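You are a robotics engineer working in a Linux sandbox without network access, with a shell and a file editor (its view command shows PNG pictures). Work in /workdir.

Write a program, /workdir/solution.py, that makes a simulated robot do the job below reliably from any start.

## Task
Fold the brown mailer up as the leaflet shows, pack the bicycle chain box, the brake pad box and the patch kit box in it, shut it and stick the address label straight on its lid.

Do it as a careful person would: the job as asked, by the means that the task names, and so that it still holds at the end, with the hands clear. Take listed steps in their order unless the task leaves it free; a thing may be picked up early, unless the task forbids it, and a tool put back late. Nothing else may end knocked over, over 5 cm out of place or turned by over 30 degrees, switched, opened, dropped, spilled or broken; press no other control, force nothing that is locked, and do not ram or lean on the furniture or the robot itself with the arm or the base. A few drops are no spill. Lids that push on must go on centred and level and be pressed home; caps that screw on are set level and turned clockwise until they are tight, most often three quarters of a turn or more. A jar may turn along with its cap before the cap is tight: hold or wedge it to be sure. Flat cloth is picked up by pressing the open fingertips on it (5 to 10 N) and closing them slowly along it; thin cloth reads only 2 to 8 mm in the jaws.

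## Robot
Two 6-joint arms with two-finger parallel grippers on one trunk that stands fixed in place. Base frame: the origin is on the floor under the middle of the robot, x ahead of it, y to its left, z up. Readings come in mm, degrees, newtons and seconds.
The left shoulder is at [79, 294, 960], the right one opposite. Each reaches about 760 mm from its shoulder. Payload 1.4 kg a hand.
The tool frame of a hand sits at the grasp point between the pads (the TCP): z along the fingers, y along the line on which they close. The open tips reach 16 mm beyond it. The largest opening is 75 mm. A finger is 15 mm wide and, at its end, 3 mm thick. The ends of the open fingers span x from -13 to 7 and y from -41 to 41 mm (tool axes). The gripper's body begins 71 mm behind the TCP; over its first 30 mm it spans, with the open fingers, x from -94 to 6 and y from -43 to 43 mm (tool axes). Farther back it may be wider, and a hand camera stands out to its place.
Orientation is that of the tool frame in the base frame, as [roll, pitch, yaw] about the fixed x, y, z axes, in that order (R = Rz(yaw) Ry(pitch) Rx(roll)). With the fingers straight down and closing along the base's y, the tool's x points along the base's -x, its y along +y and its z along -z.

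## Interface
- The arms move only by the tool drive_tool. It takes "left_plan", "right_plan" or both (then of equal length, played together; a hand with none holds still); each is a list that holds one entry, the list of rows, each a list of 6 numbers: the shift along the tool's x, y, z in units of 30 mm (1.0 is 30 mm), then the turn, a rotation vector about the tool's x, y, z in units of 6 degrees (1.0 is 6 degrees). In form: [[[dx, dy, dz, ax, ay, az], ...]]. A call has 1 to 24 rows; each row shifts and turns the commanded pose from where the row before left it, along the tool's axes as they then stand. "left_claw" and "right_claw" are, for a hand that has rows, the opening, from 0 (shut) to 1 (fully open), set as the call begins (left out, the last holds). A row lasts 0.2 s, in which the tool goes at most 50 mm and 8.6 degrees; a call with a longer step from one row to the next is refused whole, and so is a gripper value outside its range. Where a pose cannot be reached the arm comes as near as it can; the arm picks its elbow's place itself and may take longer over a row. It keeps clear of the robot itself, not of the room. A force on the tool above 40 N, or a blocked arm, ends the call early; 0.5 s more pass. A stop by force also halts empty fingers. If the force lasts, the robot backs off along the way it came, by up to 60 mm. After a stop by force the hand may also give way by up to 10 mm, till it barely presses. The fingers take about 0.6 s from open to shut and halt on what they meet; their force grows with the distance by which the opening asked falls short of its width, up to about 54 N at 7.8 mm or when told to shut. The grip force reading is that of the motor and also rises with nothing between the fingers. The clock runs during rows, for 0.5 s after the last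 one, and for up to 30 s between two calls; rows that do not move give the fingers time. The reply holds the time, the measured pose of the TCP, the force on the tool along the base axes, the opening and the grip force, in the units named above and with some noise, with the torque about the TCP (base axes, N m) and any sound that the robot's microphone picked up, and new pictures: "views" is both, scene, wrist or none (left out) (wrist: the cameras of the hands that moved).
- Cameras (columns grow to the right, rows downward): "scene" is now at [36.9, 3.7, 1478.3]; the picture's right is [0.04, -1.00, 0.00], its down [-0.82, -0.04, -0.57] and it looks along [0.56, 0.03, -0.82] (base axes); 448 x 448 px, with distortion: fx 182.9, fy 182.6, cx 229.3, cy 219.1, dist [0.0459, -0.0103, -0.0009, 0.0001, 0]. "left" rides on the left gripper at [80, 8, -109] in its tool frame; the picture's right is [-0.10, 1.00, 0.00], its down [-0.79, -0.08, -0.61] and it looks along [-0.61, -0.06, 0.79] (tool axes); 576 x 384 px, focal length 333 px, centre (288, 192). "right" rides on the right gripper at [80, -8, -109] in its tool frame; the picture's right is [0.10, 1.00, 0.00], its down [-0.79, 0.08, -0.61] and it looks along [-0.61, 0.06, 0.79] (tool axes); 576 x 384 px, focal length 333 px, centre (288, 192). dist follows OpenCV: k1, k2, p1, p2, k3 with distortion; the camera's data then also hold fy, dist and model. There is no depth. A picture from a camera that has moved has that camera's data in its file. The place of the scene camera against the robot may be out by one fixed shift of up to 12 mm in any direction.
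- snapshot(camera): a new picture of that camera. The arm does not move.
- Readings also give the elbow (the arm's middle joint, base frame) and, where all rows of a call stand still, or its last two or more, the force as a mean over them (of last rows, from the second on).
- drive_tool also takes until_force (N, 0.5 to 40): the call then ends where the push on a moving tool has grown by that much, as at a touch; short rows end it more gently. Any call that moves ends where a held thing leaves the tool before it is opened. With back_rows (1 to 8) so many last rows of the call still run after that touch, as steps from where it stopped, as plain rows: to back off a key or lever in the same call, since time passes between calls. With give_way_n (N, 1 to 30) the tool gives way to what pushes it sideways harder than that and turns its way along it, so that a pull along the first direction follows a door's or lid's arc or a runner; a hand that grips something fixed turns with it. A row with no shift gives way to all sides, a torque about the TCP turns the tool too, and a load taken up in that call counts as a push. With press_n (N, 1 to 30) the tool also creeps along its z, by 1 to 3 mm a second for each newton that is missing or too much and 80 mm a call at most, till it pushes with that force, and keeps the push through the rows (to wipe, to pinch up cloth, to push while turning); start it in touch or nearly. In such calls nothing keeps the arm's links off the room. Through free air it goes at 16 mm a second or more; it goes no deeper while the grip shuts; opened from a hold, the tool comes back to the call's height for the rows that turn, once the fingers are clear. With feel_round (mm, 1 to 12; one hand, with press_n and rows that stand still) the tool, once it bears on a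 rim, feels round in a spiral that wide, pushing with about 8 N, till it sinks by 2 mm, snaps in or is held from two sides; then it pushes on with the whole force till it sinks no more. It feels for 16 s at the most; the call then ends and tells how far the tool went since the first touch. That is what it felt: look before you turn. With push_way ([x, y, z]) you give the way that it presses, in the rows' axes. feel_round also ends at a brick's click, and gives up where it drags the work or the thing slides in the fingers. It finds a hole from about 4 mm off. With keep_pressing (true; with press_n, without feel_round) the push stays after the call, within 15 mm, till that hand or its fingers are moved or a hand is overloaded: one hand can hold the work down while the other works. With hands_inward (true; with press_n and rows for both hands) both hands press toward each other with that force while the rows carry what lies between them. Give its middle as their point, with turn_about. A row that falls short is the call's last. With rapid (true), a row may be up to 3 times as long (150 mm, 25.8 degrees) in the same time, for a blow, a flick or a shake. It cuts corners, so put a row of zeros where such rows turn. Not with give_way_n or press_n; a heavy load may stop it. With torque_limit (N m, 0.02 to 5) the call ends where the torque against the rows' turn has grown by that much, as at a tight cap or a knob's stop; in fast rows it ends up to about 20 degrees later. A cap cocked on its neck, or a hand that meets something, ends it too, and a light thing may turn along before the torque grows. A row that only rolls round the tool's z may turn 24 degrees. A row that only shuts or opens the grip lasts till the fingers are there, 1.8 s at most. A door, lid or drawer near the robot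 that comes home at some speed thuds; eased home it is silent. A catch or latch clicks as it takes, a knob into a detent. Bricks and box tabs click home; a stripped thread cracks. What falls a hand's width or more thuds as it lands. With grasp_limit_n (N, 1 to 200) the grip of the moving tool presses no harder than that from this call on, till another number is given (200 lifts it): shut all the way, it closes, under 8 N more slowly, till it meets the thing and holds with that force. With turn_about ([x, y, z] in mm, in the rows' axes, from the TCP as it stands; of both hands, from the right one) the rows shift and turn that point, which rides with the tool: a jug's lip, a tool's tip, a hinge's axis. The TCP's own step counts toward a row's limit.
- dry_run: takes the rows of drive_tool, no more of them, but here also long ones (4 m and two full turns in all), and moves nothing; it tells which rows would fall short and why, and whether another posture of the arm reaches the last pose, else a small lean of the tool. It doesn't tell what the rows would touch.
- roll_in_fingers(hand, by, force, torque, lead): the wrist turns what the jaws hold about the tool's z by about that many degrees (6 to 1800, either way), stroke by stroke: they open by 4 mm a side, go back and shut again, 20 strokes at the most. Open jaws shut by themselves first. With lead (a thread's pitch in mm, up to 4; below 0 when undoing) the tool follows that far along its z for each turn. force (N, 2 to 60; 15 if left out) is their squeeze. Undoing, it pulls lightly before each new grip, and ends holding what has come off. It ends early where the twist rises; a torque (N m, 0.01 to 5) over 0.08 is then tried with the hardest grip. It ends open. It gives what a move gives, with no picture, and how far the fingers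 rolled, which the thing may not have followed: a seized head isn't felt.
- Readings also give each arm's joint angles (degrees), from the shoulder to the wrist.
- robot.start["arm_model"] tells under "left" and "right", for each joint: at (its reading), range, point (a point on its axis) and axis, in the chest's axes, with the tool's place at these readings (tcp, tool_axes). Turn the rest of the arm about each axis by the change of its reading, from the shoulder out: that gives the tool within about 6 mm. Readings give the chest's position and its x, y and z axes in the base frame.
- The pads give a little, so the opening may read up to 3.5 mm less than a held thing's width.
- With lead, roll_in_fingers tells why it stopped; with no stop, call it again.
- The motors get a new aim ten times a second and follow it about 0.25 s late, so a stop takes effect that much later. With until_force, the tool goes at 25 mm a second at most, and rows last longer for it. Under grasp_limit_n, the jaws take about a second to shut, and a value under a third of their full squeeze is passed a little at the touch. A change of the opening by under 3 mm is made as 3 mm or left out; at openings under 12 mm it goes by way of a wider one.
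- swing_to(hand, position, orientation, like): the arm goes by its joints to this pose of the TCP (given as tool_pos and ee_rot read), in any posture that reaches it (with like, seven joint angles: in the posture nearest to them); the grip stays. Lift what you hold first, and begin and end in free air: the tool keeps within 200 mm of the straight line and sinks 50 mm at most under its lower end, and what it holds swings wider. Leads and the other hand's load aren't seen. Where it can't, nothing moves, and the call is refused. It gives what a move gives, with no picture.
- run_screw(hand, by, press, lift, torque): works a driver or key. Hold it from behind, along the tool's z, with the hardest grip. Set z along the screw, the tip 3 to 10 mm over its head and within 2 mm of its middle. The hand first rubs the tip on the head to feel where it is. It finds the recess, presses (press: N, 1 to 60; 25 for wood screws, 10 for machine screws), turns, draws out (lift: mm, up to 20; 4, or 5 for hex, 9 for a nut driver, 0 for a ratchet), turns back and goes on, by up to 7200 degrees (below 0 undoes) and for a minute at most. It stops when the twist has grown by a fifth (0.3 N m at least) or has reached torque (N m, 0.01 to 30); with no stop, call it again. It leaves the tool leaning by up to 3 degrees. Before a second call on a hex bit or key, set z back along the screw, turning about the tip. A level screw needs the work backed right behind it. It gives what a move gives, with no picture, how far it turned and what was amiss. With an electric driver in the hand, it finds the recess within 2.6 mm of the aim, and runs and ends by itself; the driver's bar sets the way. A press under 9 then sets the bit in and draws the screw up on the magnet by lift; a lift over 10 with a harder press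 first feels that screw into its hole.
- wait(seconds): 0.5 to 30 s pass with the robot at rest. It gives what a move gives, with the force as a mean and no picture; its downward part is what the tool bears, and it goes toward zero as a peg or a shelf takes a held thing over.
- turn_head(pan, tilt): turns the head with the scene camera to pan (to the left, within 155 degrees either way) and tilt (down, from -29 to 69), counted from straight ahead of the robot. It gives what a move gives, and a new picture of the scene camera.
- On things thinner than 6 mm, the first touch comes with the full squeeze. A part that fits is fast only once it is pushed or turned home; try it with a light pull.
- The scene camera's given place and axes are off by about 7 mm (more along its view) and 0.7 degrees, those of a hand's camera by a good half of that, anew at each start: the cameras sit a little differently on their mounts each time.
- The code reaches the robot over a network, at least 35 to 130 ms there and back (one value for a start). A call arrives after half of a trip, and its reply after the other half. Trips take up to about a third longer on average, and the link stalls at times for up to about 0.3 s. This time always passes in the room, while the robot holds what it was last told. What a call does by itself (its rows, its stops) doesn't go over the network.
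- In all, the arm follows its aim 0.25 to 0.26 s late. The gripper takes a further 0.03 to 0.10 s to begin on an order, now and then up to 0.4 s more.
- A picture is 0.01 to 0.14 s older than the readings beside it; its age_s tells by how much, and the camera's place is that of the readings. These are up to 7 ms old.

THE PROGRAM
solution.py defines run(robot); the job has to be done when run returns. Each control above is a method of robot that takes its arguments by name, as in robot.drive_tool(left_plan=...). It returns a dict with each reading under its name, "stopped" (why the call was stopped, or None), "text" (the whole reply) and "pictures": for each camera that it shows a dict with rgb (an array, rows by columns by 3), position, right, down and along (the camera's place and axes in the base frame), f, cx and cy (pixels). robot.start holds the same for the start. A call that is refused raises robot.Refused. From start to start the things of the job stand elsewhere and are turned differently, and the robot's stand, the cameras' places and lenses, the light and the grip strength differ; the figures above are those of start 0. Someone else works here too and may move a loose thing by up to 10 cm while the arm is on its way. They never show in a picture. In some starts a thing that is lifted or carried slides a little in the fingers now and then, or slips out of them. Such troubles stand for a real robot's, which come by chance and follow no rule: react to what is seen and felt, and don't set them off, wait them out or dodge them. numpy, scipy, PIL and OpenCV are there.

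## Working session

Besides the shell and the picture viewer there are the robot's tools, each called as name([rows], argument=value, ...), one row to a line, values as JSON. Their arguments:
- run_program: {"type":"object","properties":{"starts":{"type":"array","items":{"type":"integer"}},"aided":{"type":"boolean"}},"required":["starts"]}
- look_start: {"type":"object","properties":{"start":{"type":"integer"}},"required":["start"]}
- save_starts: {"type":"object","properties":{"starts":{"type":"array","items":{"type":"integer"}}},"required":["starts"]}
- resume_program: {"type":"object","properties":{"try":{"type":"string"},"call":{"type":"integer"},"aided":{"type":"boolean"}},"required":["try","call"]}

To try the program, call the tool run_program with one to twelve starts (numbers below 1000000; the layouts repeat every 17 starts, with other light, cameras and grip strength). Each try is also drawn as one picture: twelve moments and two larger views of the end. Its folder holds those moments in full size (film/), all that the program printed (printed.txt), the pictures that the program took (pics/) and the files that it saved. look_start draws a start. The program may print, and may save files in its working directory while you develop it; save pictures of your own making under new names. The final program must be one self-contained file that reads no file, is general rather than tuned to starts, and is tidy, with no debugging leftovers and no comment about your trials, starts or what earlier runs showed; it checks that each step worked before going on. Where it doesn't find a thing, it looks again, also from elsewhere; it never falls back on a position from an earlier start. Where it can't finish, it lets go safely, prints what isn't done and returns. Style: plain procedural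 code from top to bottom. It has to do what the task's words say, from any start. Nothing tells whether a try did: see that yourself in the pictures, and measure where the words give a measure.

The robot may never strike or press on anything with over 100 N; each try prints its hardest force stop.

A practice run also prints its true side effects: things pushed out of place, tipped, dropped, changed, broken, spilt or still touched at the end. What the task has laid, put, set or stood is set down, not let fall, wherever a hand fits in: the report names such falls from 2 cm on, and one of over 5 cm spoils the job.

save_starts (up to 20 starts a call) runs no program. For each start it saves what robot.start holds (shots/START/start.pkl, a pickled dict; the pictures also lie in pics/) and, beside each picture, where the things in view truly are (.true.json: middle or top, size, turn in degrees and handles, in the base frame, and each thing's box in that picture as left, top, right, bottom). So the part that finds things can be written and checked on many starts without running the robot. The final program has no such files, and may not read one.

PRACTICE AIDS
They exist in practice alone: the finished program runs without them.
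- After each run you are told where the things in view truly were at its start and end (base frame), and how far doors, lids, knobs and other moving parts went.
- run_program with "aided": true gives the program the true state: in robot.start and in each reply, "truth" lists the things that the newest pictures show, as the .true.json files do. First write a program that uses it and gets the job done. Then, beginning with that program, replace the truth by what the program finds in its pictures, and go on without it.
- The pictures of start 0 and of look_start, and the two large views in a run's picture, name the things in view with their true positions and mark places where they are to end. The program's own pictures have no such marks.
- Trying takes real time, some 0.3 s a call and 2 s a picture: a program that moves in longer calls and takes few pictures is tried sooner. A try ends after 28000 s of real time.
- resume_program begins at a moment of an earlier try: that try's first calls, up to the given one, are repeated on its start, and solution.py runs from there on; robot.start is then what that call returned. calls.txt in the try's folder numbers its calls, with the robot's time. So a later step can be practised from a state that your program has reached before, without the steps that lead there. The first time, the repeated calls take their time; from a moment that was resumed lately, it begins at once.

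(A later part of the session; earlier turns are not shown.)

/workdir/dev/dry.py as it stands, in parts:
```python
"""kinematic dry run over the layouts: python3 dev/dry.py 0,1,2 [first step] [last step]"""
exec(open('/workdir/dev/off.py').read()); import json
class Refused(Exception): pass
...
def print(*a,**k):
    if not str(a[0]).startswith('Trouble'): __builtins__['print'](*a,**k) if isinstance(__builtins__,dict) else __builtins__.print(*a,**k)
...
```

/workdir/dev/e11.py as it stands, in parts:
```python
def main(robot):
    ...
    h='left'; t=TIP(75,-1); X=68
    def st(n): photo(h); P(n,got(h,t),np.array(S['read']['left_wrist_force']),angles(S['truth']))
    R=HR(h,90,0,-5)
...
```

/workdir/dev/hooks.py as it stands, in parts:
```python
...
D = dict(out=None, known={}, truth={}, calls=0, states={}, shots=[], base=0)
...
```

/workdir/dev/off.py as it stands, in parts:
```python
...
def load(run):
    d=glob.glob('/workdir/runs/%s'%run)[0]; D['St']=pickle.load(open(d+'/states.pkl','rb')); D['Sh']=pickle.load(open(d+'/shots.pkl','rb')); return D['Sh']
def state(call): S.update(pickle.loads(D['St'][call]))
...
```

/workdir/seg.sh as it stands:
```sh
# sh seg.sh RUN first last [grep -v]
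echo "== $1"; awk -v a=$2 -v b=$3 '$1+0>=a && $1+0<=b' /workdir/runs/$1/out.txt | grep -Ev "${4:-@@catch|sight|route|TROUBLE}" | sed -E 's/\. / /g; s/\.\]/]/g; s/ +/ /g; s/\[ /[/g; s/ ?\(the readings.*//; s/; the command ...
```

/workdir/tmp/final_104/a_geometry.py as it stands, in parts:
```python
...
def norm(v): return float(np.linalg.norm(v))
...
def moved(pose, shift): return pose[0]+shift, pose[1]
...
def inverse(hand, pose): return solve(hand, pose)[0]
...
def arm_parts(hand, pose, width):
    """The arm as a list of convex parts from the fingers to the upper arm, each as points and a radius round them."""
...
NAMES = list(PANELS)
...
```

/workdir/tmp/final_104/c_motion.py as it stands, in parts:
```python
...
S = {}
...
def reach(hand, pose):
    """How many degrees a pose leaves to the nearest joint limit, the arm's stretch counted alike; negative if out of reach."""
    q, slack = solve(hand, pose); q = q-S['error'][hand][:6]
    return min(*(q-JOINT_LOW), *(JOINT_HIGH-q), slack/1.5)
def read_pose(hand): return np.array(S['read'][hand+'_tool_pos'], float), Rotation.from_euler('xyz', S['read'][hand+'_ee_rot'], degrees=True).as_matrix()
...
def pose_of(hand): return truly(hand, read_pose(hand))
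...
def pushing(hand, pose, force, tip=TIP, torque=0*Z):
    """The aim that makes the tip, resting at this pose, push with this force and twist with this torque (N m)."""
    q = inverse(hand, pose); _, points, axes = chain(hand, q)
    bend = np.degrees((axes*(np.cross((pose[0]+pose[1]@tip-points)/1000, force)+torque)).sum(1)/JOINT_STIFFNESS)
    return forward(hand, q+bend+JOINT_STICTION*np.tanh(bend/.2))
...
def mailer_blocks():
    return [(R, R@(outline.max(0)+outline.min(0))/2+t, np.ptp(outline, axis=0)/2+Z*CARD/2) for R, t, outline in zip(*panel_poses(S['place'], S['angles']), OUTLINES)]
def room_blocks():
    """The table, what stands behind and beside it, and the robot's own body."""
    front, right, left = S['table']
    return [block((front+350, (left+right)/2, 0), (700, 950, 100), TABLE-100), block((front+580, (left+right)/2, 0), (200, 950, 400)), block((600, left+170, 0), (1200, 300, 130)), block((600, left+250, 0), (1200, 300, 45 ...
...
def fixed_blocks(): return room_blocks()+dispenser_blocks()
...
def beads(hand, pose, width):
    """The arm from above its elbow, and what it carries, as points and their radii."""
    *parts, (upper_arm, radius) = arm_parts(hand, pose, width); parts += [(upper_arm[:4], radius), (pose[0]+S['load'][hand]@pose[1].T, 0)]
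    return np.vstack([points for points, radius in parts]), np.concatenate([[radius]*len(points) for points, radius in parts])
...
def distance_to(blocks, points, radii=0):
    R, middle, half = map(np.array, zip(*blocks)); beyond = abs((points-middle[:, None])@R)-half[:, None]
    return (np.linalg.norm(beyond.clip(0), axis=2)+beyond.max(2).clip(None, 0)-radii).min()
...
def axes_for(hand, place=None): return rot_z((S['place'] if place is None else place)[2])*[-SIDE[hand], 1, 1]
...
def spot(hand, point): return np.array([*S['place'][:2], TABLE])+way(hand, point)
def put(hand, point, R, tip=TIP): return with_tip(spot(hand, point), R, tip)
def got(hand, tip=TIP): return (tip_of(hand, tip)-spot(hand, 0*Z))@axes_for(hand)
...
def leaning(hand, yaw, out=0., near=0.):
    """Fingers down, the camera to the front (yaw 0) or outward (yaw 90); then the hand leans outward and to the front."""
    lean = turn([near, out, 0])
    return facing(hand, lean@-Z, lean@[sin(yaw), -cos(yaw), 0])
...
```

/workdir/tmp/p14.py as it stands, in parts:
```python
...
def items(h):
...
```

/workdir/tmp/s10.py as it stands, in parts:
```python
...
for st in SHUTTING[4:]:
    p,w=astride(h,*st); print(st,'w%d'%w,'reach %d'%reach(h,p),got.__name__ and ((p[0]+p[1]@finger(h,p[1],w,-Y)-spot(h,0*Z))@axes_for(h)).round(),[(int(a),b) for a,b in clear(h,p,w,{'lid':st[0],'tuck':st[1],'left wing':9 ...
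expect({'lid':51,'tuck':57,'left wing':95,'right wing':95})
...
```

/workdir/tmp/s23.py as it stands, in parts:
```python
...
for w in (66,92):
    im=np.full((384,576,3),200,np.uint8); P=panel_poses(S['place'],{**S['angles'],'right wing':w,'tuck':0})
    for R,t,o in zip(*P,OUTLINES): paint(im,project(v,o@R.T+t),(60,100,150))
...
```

```bash
cd /workdir; cat final/i_label.py; python3 dev/tr.py 104_start513 380 393
```

```text
#: The label. Its near edge lies between the jaws, and it may hang down from them
LID_TOP = 55.5
ROCKING = ((10, 3, 0), (14, 3, 0), (18, 3, 0), (21, 3.5, 0), (24, 4, 1), (26, 4.5, 2), (26, 5, 3), (26, 5.5, 4), (26, 6, 5.5))
def at_label(place, height, pitch, ahead=0.):
    """The jaws above and below the near edge of a label that lies at this place, the fingers pitched down."""
    flat = rot_z(place[2]); fingers = flat@[0, cos(pitch), -sin(pitch)]; R = np.array([flat[:, 0], cross(fingers, flat[:, 0]), fingers]).T
    return with_tip(np.array([place[0], place[1], height])+(ahead-17)*flat[:, 1], R)
def label_goal(): return np.array([*spot('right', (20, 1.5, 0))[:2], S['place'][2]])
def rock_loose(hand):
    """Rocks the pinched label from side to side under a light pull, up and back. Returns whether the hand has come away with it."""
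    tip = tip_of(hand); R = pose_of(hand)[1]; ahead = unit(cross(Z, R[:, 0]))
    for a, up, back in ROCKING:
        for rolled in (turn(ahead*a)@R, turn(-ahead*a)@R):
            aim = pushing(hand, with_tip(tip, rolled), up*Z-back*ahead); go(hand, aim, step=5, twist=4, rest=2, claw=0, grasp_limit_n=200)
            asked = aim[0]+aim[1]@TIP-tip; come = (tip_of(hand)-tip)@unit(asked); LOG('@@rock', hand, a, come, norm(asked))
            if come > max(13, .55*norm(asked)): return True
    go(hand, with_tip(tip, R), step=5, twist=4, rest=2)
    return False
def take_label():
    """Pinches the label where it juts from its dispenser and takes it off."""
    hand = 'right'; place = look_at(hand, 'label'); blocks = room_blocks()+mailer_blocks()
    def room(pitch): return min(min(reach(hand, pose), distance_to(blocks, *beads(hand, pose, 34))/2) for pose in (at_label(place, LABEL_HEIGHT, pitch, ahead) for ahead in (0, -35)))
    pitch = max((28, 34, 40, 46, 52), key=lambda pitch: min(room(pitch), 6)); ready = at_label(place, LABEL_HEIGHT, pitch, -35); pose = at_label(place, LABEL_HEIGHT, pitch); LOG('pitch', pitch, room(pitch))
    travel(hand, moved(ready, 25*Z), 36); go(hand, ready); settle(hand, ready); LOG('@ready', hand); go(hand, moved(pose, sag(hand)), step=10, rest=1); settle(hand, pose)
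    grip(hand, 0, 6, grasp_limit_n=20); LOG('@pinched', hand)
    if rock_loose(hand): S['label'] = 'in the hand'; go(hand, moved(ready, 45*Z), moved(ready, 65*Z), step=10); LOG('@taken', hand)
    else: grip(hand, 36, 3); go(hand, ready, step=10)
    park(hand)
def watch_lid(yaw=95): travel('left', viewpoint('left', spot('right', (20, 0, 80)), yaw, 15, 0, 260), 75)
def fit_label(pivot, hangs):
    """Measures the label over the lid with the left camera, trying these angles by which it may hang down from the pivot.

    Returns the share of its outline found, the place that it would have if it were level, and the angle."""
    sight('left'); view = view_of(shoot('left')); fits = []
    def contrast(inner, outer): return ((sample(view['shade'], inner)-sample(view['shade'], outer))/.3+(sample(view['brown'], outer)-sample(view['brown'], inner))/.2).clip(-1, 1)
    for hang in hangs:
        T = turn(way('right', X)*hang); level = dict(view, R=T@view['R'], eye=pivot+T@(view['eye']-pivot))
        place, share = fit_block(level, label_goal(), LABEL_SIZE, pivot[2], contrast); place[2] = S['place'][2]+wrap(place[2]-S['place'][2], 180); fits.append((share, *place, hang))
    fits = np.array(fits); weights = np.exp((fits[:, 0]-fits[:, 0].max())/.02); mean = weights@fits/weights.sum(); LOG('label', fits[:, 0].max(), mean[1:4]-label_goal(), mean[4])
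    return fits[:, 0].max(), mean[1:4], mean[4]
def see_label(pivot, hangs, otherwise):
    """The label's place and the angle by which it hangs. If it is not seen from any side, it counts as being otherwise."""
    for yaw in (110, 80, 95):
        share, place, hang = fit_label(pivot, hangs)
        if share > .58: return place, hang
        watch_lid(yaw)
    where = S['label']; S['label'] = otherwise; require(False, 'the label is not '+where)
def square_label():
    """Holds the label over its place on the lid and turns it until it is straight. Returns the angle by which it hangs."""
    hand = 'right'; pose = at_label(label_goal(), TABLE+LID_TOP+38, 28); watch_lid(); travel(hand, moved(pose, 20*Z), 0)
    for _ in range(5):
        go(hand, moved(pose, sag(hand)), step=10, rest=1); settle(hand, pose); seen, hang = see_label(tip_of(hand), np.arange(-20, 46, 5), 'on its dispenser'); goal = label_goal()
        if abs(goal[2]-seen[2]) < 1 and norm((goal-seen)[:2]) < 3: break
        p, R = pose_of(hand); T = rot_z(.72*(goal[2]-seen[2])); pose = (goal*[1, 1, 0]+T@(p-seen*[1, 1, 0]), T@R)
    require(abs(goal[2]-seen[2]) < 3 and norm((goal-seen)[:2]) < 9, 'the label could not be held straight')
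    return hang
def lay_label():
    """Lowers the label, far edge first. The left hand presses it on while the right one slips out from under it."""
    hand = 'right'; hang = square_label(); aim = aim_of(hand); onward = way(hand, Y); floor = TABLE+LID_TOP-tip_of(hand)[2]-.4*sag(hand)[2]
    go(hand, *[moved(aim, 47*(1-cos(a))*onward+(floor+47*sin(a))*Z) for a in np.linspace(max(hang, 7), 7, 4)], step=4, rest=1); LOG('@laid', hand)
    press('left', np.array([-12, 15, LID_TOP]), leaning('left', 60, 35, 0), 12); S['label'] = 'on the lid'; relax(hand); grip(hand, 8, 3); pose = moved(pose_of(hand), 2*Z)
    track(hand, *[moved(pose, -back*onward) for back in (8, 16, 24, 30)], step=4, rest=1, limit=6); LOG('@slipped', hand)
    go(hand, moved(aim_of(hand), 50*Z)); park(hand); release('left', 30)
def label_on_lid():
    watch_lid()
    return see_label(spot('right', LID_TOP*Z), [0], 'in the hand')[0]
def smooth_label():
    """Strokes the label down, line by line from its middle outward, while the left hand holds the lid."""
    hand = 'right'; R = leaning(hand, 0, 30, 0); place = label_on_lid(); middle = np.array([place[0], place[1], TABLE+LID_TOP])
    def on_label(x, y, z=0.): return with_tip(middle+rot_z(place[2])@[x+3, y, z], R)
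    def stroking(x, y, pull): return pushing(hand, on_label(x, y), rot_z(place[2])@[pull, 0, -5])
    press('left', np.array([55, 0, LID_TOP]), leaning('left', 0, 35, 0), 14); travel(hand, on_label(-39, 0, 30), 0); go(hand, on_label(-39, 0, 14)); settle(hand, on_label(-39, 0, 14)); offset = sag(hand)
    for y in (0, -12, 12, -24, 24):
        go(hand, moved(on_label(-39, y, 12), offset), step=20, rest=1)
        go(hand, moved(on_label(-39, y), offset), stroking(-39, y, 0), stroking(-39, y, 2), stroking(39, y, 2), stroking(39, y, 1), on_label(39, y), moved(on_label(39, y, 12), offset), step=8); LOG('@@smoothed', hand)
    park(hand); release('left', 30); S['askew'] = abs(label_on_lid()[2]-S['place'][2]); S['label'] = 'stuck on'; park('left')
380 R [92 0 21] aim [91 -1 21] F[0 1 0] w75 gap 110 t632
381 R [ 81 -44 67] aim [ 77 -41 70] F[1 1 1] w75 gap 64 t634
382  gap 407 t638
383 L [ 72 -57 203] aim [ 70 -57 205] F[0 1 0] w0 gap 278 t640
384 L [ 72 -57 203] aim [ 70 -57 205] F[0 1 0] w0 gap 278 t640
385  gap 410 t642
386 R [ 72 -54 207] aim [ 73 -54 205] F[-2 2 1] w0 gap 118 t645
387 R [ 72 -54 207] aim [ 73 -54 205] F[-2 2 1] w0 gap 118 t645
388  gap 424 t649
389 L [25 -2 50] aim [23 -3 48] F[-1 -2 2] w0 gap 306 t654
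390 L [25 0 50] aim [24 0 48] F[-1 -2 2] w0 gap 306 t654
391 L [33 42 15] aim [33 42 15] F[ 0 -1 0] w0 gap 331 t660
392 L [33 42 15] aim [33 42 15] F[0 0 0] w0 gap 331 t661
393 L [33 42 15] aim [33 42 15] F[ 0 -1 0] w0 gap 331 t662
```

```bash
cd /workdir; ls runs/104_start513 | head; W=170 sh seg.sh 104_start513 280 292; echo ......; W=170 sh seg.sh 104_start513 378 420; grep -n "^391\|^ *391" runs/104_start513/calls.txt | cut -c1-600
```

```text
calls.txt
film
film.png
out.txt
pics
printed.txt
shots.pkl
solution.py
states.pkl
== 104_start513
284 look 0.93 at [417 76 -91] err [0.2 0.6 -0.1] | fw=81 bw=72 lfe=79 lbe=82 rfe=80 rbe=79
284 STEP folding the right side wall 
......
== 104_start513
380 @leaving r [92 -0 21] [0 1 -0] w75 lfe=79 fw=88 riw=99 bw=88 rwt=80 B[-3 0 1] t0
388 look 0.94 at [413 76 -90] err [1.3 -1.1 0.1] rfe-12 rbe-6 rwt-16 riw-71 | fw=88 bw=88 lfe=79 lbe=82 rfe=89 rbe=89 row=90 rwt=80 riw=99
388 STEP folding the right side wall 
391 !! arm was blocked (forearm on something outside)
401 look 0.94 at [419 78 -94] err [1 -0.2 0.6] rfe-24 rbe-6 rwt-16 | fw=88 bw=88 lfe=79 lbe=82 rfe=89 rbe=89 row=90 rwt=80 riw=99
401 STEP folding the right side wall 
404 !! arm was blocked (forearm on something outside)
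414 look 0.95 at [421 77 -96] err [0.1 -0.3 -0.1] rfe-21 rbe-6 rwt-17 | fw=88 bw=88 lfe=79 lbe=82 rfe=89 rbe=89 row=90 rwt=80 riw=99
414 STEP folding the right side wall 
417 !! arm was blocked (forearm on something outside)
391:391 660.1 s drive_tool
```

```bash
cd /workdir; cat dev/hooks.py | head -120; cat dev/off.py
```

```text
import pickle, traceback, time, sys
np.set_printoptions(precision=1, suppress=True, linewidth=250)
D = dict(out=None, known={}, truth={}, calls=0, states={}, shots=[], base=0)
KEY = {'front': 'fw', 'back': 'bw', 'lid': 'l', 'tuck': 'tf'}
for _h in HANDS: KEY.update({_h+' '+n: _h[0]+k for n, k in (('front ear', 'fe'), ('back ear', 'be'), ('wing', 'lw'), ('outer', 'ow'), ('top', 'wt'), ('inner', 'iw'))})
def fmt(v):
    if isinstance(v, (float, np.floating)): return '%.2f' % v if abs(v) < 1 else '%.1f' % v
    if isinstance(v, list): return '['+' '.join(map(fmt, v))+']'
    return ' '.join(str(v).split())
def true_place(name='brown mailer'):
    t = D['truth'].get(name); return None if t is None else np.array([*t['centre'][:2], t['yaw']])
def true_angles(): return ' '.join('%s%s%d' % (k, '=' if k in D['fresh'] else '~', round(D['known'][k])) for k in KEY.values() if abs(D['known'].get(k, 0)) > 3)
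def LOG(tag, *a):
    extra = ''
    if tag == 'route' and a[2] > 5 or tag in ('mount', 'things'): return
    if tag == 'errors': a = (a[0], a[1][:6], a[2][:6])
    if tag == 'route': a = (a[0], [int(i) for i in a[1]], a[2])
    if tag in ('look', 'sight', 'found') and D['known']:
        off = {k: S['angles'][n]-D['known'][k] for n, k in KEY.items() if k in D['fresh']}; e = S['place']-true_place(); e[2] = wrap(e[2])
        extra = 'at %s err %s %s' % (S['place'].round(), e, ' '.join('%s%+d' % (k, v) for k, v in off.items() if abs(v) > 4))+(' | '+true_angles() if tag == 'look' else '')
        if S['angles']['floor'] > 1: extra += ' tilt %.0f' % S['angles']['floor']
    elif tag == 'look' : extra = 'at %s ' % S['place'].round()+' '.join('%s=%d' % (k, S['angles'][n]) for n, k in KEY.items() if abs(S['angles'][n]) > 3)
    if tag == 'look at' and D['known'] and a[1] is not None:
        t = true_place('address label' if a[0] == 'label' else a[0])
        if t is not None: e = a[1]-t; e[2] = wrap(e[2], 180); extra = 'err %s' % e
    if tag.startswith('@'):
        hand = a[0]; a = (hand[0], got(hand, *[x for x in a[1:2] if isinstance(x, np.ndarray)]).round(), (-np.array(S['read'][hand+'_wrist_force'])@axes_for(hand)).round(), 'w%.0f' % width_of(hand))+tuple(x for x in a[1:] if not isinstance(x, np.ndarray))
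        if D['known'] and not tag.startswith('@@'):
            old = dict(D['known']); S['robot'].snapshot(camera=hand); t = D['truth']['brown mailer']
            extra = ' '.join('%s=%d' % (k, round(v)) for k, v in D['known'].items() if abs(v-old.get(k, 0)) > 1.5)+' B%s t%d' % ((true_place()-S['place']+D.get('gauge', 0)).round().astype(int), t['tilt'])
    if tag == 'look' and D['known']: D['gauge'] = S['place']-true_place()
    print(D['base']+D['calls'], tag, *map(fmt, a), extra, file=D['out'], flush=True)
    if D.get('strict'):
        if tag == 'TROUBLE' or tag == 'STEP' and a[0] == D.get('step') and a[0][:4] not in ('movi', 'pack'): raise KeyError('strict')
        if tag == 'STEP': D['step'] = a[0]
class Recorder:
    def __init__(s, robot): s.r = robot; s.start = robot.start; s.Refused = robot.Refused
    def __getattr__(s, n):
        def g(**k):
            D['states'][D['base']+D['calls']] = keep = pickle.dumps({k: v for k, v in S.items() if k != 'robot'})
            r = getattr(s.r, n)(**k); D['calls'] += 1; T = r.get('truth')
            if n == 'dry_run': return r
            if n == 'snapshot':
                if T:
                    now = {''.join(w[0] for w in t['name'].split()[2:]): t['now'] for t in T if 'now' in t and t['name'].startswith('brown')}
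                    D['fresh'] = set(now) | D.get('fresh', set()); D['known'].update(now); D['truth'].update({t['name']: t for t in T})
                pic = dict(r['pictures'][k['camera']]); pic['rgb'] = cv2.imencode('.webp', pic['rgb'], [cv2.IMWRITE_WEBP_QUALITY, 101])[1]
                D['shots'].append(dict(call=D['base']+D['calls'], camera=k['camera'], pic=pic, known=dict(D['known']), truth=T, by=[f.name for f in traceback.extract_stack()[-5:-1]]))
            else:
                if not {'travel', 'park'} & {f.name for f in traceback.extract_stack()}: D['fresh'] = set()
                for l in r['text'].split('\n'):
                    if any(w in l for w in ('short', 'click', 'thud', 'topped', 'sound')): print(D['base']+D['calls'], '!!', l[-90:], file=D['out'], flush=True)
            return r
        return g
def again(robot, run, call):
    S.update(pickle.loads(pickle.load(open('/workdir/runs/%s/states.pkl' % run, 'rb'))[call])); S['robot'] = robot; D['base'] = call; S.setdefault('casts', {k: [] for k in PARTS})
    if 'time' in robot.start: S['read'] = robot.start
job = globals().get('run')
def run(robot):
    D['out'] = open('out.txt', 'w'); t0 = time.time(); c0 = time.process_time()
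    try: globals().get('main', job)(Recorder(robot))
    except Exception: print('CRASH', [(f.name, f.lineno) for f in traceback.extract_tb(sys.exc_info()[2])[-5:]], repr(sys.exc_info()[1])[:200], file=D['out'])
    finally:
        D['states'][D['base']+D['calls']] = pickle.dumps({k: v for k, v in S.items() if k != 'robot'})
        print('END calls', D['calls'], 'sim', S['read']['time'], 'real %d cpu %d' % (time.time()-t0, time.process_time()-c0), file=D['out'], flush=True)
        pickle.dump(D['states'], open('states.pkl', 'wb')); pickle.dump(D['shots'], open('shots.pkl', 'wb'))
def resume(robot, points):
    best = None
    for run, call in points:
        st = pickle.loads(pickle.load(open('/workdir/runs/%s/states.pkl' % run, 'rb'))[call]); d = norm(np.array(st['read']['right_tool_pos'])-robot.start['right_tool_pos'])+norm(np.array(st['read']['left_tool_pos'])-robot.start['left_tool_pos'])+abs(st['read']['time']-robot.start['time']) if 'right_tool_pos' in robot.start else abs(st['read']['time']-robot.start.get('time', 0))
        if best is None or d < best[0]: best = (d, run, call)
    again(robot, *best[1:]); print('RESUMED', best, file=D['out'], flush=True)
def once(name, first):
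    real = globals()[name]
    def patched(*a): globals()[name] = real; return first(*a)
    globals()[name] = patched
def TAB(tag, hand, cams=None):
    fresh = set()
    for c in cams or (hand,):
        D['fresh'] = set(); S['robot'].snapshot(camera=c); fresh |= D['fresh']
    k = D['known']; h = hand[0]; ow, wt, iw = [k.get(h+n, 0) for n in ('ow', 'wt', 'iw')]
    x = 88.4+55.2*cos(ow)+6.7*cos(ow+wt)+56.05*cos(ow+wt+iw); z = 55.2*sin(ow)+6.7*sin(ow+wt)+56.05*sin(ow+wt+iw)
    print(D['base']+D['calls'], tag, got(hand).round(), (-np.array(S['read'][hand+'_wrist_force'])@axes_for(hand)).round(), 'w%.1f g%.0f' % (width_of(hand), S['read'][hand+'_gripper_force']), '%.1f %.1f %.1f tab %.2f %.2f' % (ow, wt, iw, x, z), ' '.join('%s=%.1f' % (n, k[n]) for n in ('fw', 'bw') if n in fresh), '' if {h+'ow', h+'wt', h+'iw'} <= fresh else 'stale', 'CLICK' if S['clicks'] > D.get('clicks', 0) else '', file=D['out'], flush=True)
import glob,sys
for f in sorted(glob.glob('/workdir/final/[a-z]_*.py'))+['/workdir/dev/hooks.py']: exec(compile(open(f).read(),f,'exec'))
D['out']=sys.stdout; S['casts']={k:[] for k in PARTS}
def load(run):
    d=glob.glob('/workdir/runs/%s'%run)[0]; D['St']=pickle.load(open(d+'/states.pkl','rb')); D['Sh']=pickle.load(open(d+'/shots.pkl','rb')); return D['Sh']
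def state(call): S.update(pickle.loads(D['St'][call]))
def shot(s,keep=False):
    st=pickle.loads(D['St'][s['call']-1])
    if not keep: S.update(st)
    old=S['read']; S['read']=st['read']; r=dict(s['pic'],rgb=cv2.imdecode(s['pic']['rgb'],1),camera=s['camera'],arms={h:(read_pose(h),width_of(h)) for h in HANDS}); S['read']=old; return r
def draw(view,place=None,ang=None,mask=True):
    im=view['rgb'][...,::-1].copy()
    if mask: im[view['free']==0]=im[view['free']==0]//4*3+np.uint8([50,0,0])
    if place is not None:
        _,_,px,n,ends=visible_edges(view,panel_poses(place,ang))
        for p,e in zip(px,ends): cv2.circle(im,tuple(np.rint(p*16).astype(int)),14,(0,255,0) if e else (0,0,255),-1,cv2.LINE_AA,4)
    return im[::-1,::-1] if 'dist' not in view else cv2.resize(im[110:302,80:368],None,fx=2,fy=2)
def sheet(ims,cols=3,scale=.7):
    ims=list(ims); ims+=[0*ims[0]]*(-len(ims)%cols); cv2.imwrite('/workdir/tmp/a.png',cv2.resize(np.vstack([np.hstack(ims[i:i+cols]) for i in range(0,len(ims),cols)]),None,fx=scale,fy=scale,interpolation=cv2.INTER_AREA))
```

```bash
cd /workdir; cat > tmp/s30.py <<'E'
exec(open('/workdir/dev/off.py').read())
load('104_start513')
for c in (285,286,287,288,389,390,391,392,403,404,405):
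    state(c); print(c,S['place'],'L',got('left'),'q',inverse('left',read_pose('left')),'cmd q',inverse('left',S['command']['left']), S['read'].get('left_wrist_force'), S['read'].get('left_elbow'))
state(391); print(S['read']['text'][:1500])
state(390); print(S['error']['left']); print(S['table'])
hand='left'
for c in (286,390):
    state(c)
    pose=put(hand,np.array([23,-3,3]),leaning(hand,90,35.5,7)); f=22; f*=128/max(128,norm(pushing(hand,pose,-f*Z)[0]-pose[0])); aim=pushing(hand,pose,-f*Z)
    print(c,f,inverse(hand,pose),inverse(hand,aim),aim[0]-pose[0],reach(hand,pose),reach(hand,aim))
    for b in room_blocks(): print('  ',distance_to([b],*beads(hand,pose,0)))
E
python3 tmp/s30.py
```

```text
285 [417.2  75.6 -91.1] L [25.3 -2.4 50.1] q [ 20.2  26.7 114.7  19.1  58.6 -58.9] cmd q [ 20.4  26.9 115.2  18.1  58.2 -59.2] [-1.0, 1.1, 0.6] [189.9, 251.9, 1195.9]
286 [415.5  74.7 -91.3] L [26.2 -0.6 50. ] q [ 20.2  26.7 114.7  19.1  58.6 -58.9] cmd q [ 20.4  26.9 115.2  18.1  58.2 -59.2] [-1.0, 1.1, 0.6] [189.9, 251.9, 1195.9]
287 [415.5  74.7 -91.3] L [27.6 -6.1  1.1] q [ 20.6  33.3 118.    9.8  59.3 -58.9] cmd q [ 20.5  39.6 122.   17.6  65.2 -58.1] [-1.4, 0.4, 24.1] [215.0, 242.2, 1180.0]
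288 [415.5  74.7 -91.3] L [27.6 -6.1  1.2] q [ 20.5  33.3 118.    9.7  59.2 -59. ] cmd q [ 20.5  39.6 122.   17.6  65.2 -58.1] [-1.4, 0.8, 22.8] [215.0, 242.2, 1180.0]
389 [413.3  75.9 -89.9] L [24.7 -2.3 49.8] q [ 20.5  25.5 116.9  16.9  58.9 -57.4] cmd q [ 20.8  25.8 117.1  16.4  58.8 -57.5] [1.8, 1.3, -1.5] [184.8, 252.9, 1197.7]
390 [411.   75.3 -90.1] L [25.3  0.2 49.7] q [ 20.5  25.5 116.9  16.9  58.9 -57.4] cmd q [ 20.8  25.8 117.1  16.4  58.8 -57.5] [1.8, 1.3, -1.5] [184.8, 252.9, 1197.7]
391 [411.   75.3 -90.1] L [33.1 42.5 14.7] q [ 20.1  32.3 118.8   0.3  65.1 -56.8] cmd q [ 20.1  32.3 118.8   0.3  65.1 -56.8] [0.7, -0.4, -0.1] [210.9, 244.8, 1183.0]
392 [411.   75.3 -90.1] L [33.2 42.4 14.7] q [ 20.1  32.3 118.8   0.3  65.1 -56.7] cmd q [ 20.1  32.3 118.8   0.3  65.1 -56.8] [-0.1, 0.1, 0.2] [210.9, 244.8, 1183.0]
403 [417.1  77.2 -94.4] L [ 29.6 -13.6  42.9] q [ 19.3  28.3 113.2  24.3  56.9 -64.2] cmd q [ 19.5  28.1 113.   21.4  56.8 -63.7] [-0.5, 0.5, 0.5] [197.0, 252.0, 1193.0]
404 [417.1  77.2 -94.4] L [45.  35.7 11. ] q [ 18.4  33.7 115.8   6.   63.8 -62.7] cmd q [ 18.4  33.7 115.8   6.   63.8 -62.7] [1.3, -0.2, 0.3] [217.9, 247.2, 1179.9]
405 [417.1  77.2 -94.4] L [45.  35.5 10.9] q [ 18.4  33.7 115.8   5.9  63.8 -62.7] cmd q [ 18.4  33.7 115.8   6.   63.8 -62.7] [0.3, -0.7, 0.4] [217.9, 247.2, 1179.9]
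time: 660.1
left_tool_pos: [447.4, 118.8, 775.2]
left_ee_rot: [166.0, 34.9, 92.2]
left_wrist_force: [0.7, -0.4, -0.1]
left_ft_torque: [-0.07, -0.09, 0.03]
left_width: 0.0
left_gripper_force: 35.3
left_joint angles: [20.1, 32.3, 0.0, 118.8, 0.3, 65.0, -56.8]
left_elbow: [210.9, 244.8, 1183.0]
right_tool_pos: [233.1, -292.3, 963.4]
right_ee_rot: [179.3, 1.4, -151.4]
right_wrist_force: [0.5, 0.4, 1.2]
right_ft_torque: [-0.02, 0.01, 0.02]
right_width: 0.0
right_gripper_force: 38.3
right_joint angles: [6.8, -13.7, 0.0, 120.2, 72.5, 88.9, -21.8]
right_elbow: [17.9, -305.1, 1216.1]
left joints allow a turn about the tool's z of: [60.0, -180.0]
the left forearm leant on something, up to 19 N
chest position: [0.1, 0.1, 960.0]
chest axes: [[1.0, 0.0, 0.0001], [0.0, 1.0, 0.0], [-0.0001, 0.0, 1.0]]
head pan, tilt: [0.1, 58.0]
stops so far: 1
stopped in row 21 (left hand): the arm was blocked (forearm on something outside); the commanded pose is now the measured one
[ 0.5 -0.4  0.2 -0.5  1.4 -5.3  0.1  0.  -0.3 -1.2 -1.9 -4.3 -4.3 -1.9 -1. ]
[ 352. -350.  600.]
286 22.0 [ 21.7  32.6 119.2   7.2  59.8 -63.9] [ 21.7  39.  123.2  16.2  66.5 -63. ] [-78.6  52.  -58.1] 56.0556598600694 52.06766547927694
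   -1.397185356967384
   336.1422651785647
   357.23497779388435
   402.56349681734775
   154.18153374689044
   189.6500699198628
   109.32554017575634
   393.74388592795475
390 22.0 [ 22.   31.6 121.1   5.5  60.4 -62.2] [ 22.   37.9 125.1  14.7  66.9 -61.3] [-79.4  52.4 -57.2] 54.02999360093554 50.052155746141
   -1.397185356967384
   343.15654904774357
   356.77424706517365
   402.2495722417866
   152.95253364267882
   184.4771910311549
   109.98901017520572
   390.6761667880797
```

```bash
cd /workdir; cat > tmp/s30.py <<'E'
exec(open('/workdir/dev/off.py').read())
import sys
def rep(run,calls,hand):
    load(run)
    for c in calls:
        state(c); pose=pose_of(hand)
        out=[]
        for i,(pts,r) in enumerate(arm_parts(hand,pose,0)):
            d=[(distance_to([b],pts,r),n) for b,n in zip(mailer_blocks(),NAMES)]+[(distance_to([b],pts,r),'fixed%d'%j) for j,b in enumerate(fixed_blocks())]
            out.append('%d:%s %.0f'%(i,min(d)[1],min(d)[0]))
        print(run,c,{k:round(v) for k,v in S['angles'].items() if k in('back','lid','tuck','left wing','right wing')},out)
    return pose
p=rep('104_start513',[287],'left')
state(390); S['read']=pickle.loads(D['St'][287])['read']; hand='left'
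pose=moved(pose_of(hand),np.array([-4.5,.6,0]))
for i,(pts,r) in enumerate(arm_parts(hand,pose,0)):
    d=[(distance_to([b],pts,r),n) for b,n in zip(mailer_blocks(),NAMES)]+[(distance_to([b],pts,r),'fixed%d'%j) for j,b in enumerate(fixed_blocks())]
    print(i,sorted(d)[:2], (pts.mean(0)-spot(hand,0*Z))@axes_for(hand))
print(S['angles'],S['things'])
E
python3 tmp/s30.py; ls runs/104_start513/film; grep -c "" runs/104_start513/calls.txt
```

```text
104_start513 287 {'back': 73, 'lid': 1, 'tuck': -2, 'left wing': -1, 'right wing': -4} ['0:fixed0 -3', '1:fixed0 -3', '2:front 1', '3:left front ear 41', '4:left front ear 23', '5:tuck 28', '6:left front ear 77', '7:tuck 130', '8:fixed6 30']
0 [(np.float64(-3.1998334998278324), 'fixed0'), (np.float64(0.10170684172101652), 'floor')] [ 29.8 -19.4  54.6]
1 [(np.float64(-2.891813475036429), 'fixed0'), (np.float64(0.6787478046990865), 'floor')] [30.2 -2.1 56.3]
2 [(np.float64(1.8191486781521815), 'front'), (np.float64(7.493449550200527), 'left front ear')] [ 43.5 -15.8 101. ]
3 [(np.float64(38.750190483877944), 'lid'), (np.float64(41.32119256559392), 'left wing')] [ 81.9 -22.6 158. ]
4 [(np.float64(28.94012357617663), 'left front ear'), (np.float64(34.04591682822861), 'left back ear')] [144.7 -13.2  78.3]
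5 [(np.float64(-27.205588343033632), 'tuck'), (np.float64(15.244003938098281), 'lid')] [ 72.5  29.  196.5]
6 [(np.float64(40.35977772125075), 'tuck'), (np.float64(41.466661641120055), 'lid')] [ 98.6 -36.4 210.2]
7 [(np.float64(75.82806466400959), 'tuck'), (np.float64(99.52245922895892), 'lid')] [ 134.1 -125.7  339.6]
8 [(np.float64(30.954388066391502), 'fixed6'), (np.float64(151.82774643477188), 'fixed4')] [ 179.2 -238.9  372.5]
{'floor': np.float64(-0.000553805025804368), 'front': np.float64(87.17045538355048), 'back': np.float64(88.43399986774047), 'lid': np.float64(1.2427900457882128), 'tuck': np.float64(-2.3611370866944177), 'left front ear': np.float64(82.07913119969714), 'left back ear': np.float64(80.51613160458568), 'left wing': np.float64(-1.9901946260045378), 'left outer': np.float64(-1.1518790369103098), 'left top': np.float64(2.1638480575146737), 'left inner': np.float64(0.958970567757075), 'right front ear': np.float64(76.65015979262364), 'right back ear': np.float64(82.58034826168016), 'right wing': np.float64(-1.2006988365096274), 'right outer': np.float64(87.78639358385264), 'right top': np.float64(62.92874324657896), 'right inner': np.float64(27.732737449466764)} {'brake pad box': array([ 562. ,  390.5, -170. ]), 'label': array([ 664.7, -160.6,  -80.8]), 'bicycle chain box': array([443.1, 433.5, -41.4]), 'patch kit box': array([ 422., -280., -180.])}
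00_0s.png
01_30s.png
02_58s.png
03_89s.png
04_131s.png
05_193s.png
06_243s.png
07_341s.png
08_472s.png
09_618s.png
10_691s.png
11_800s.png
453
```

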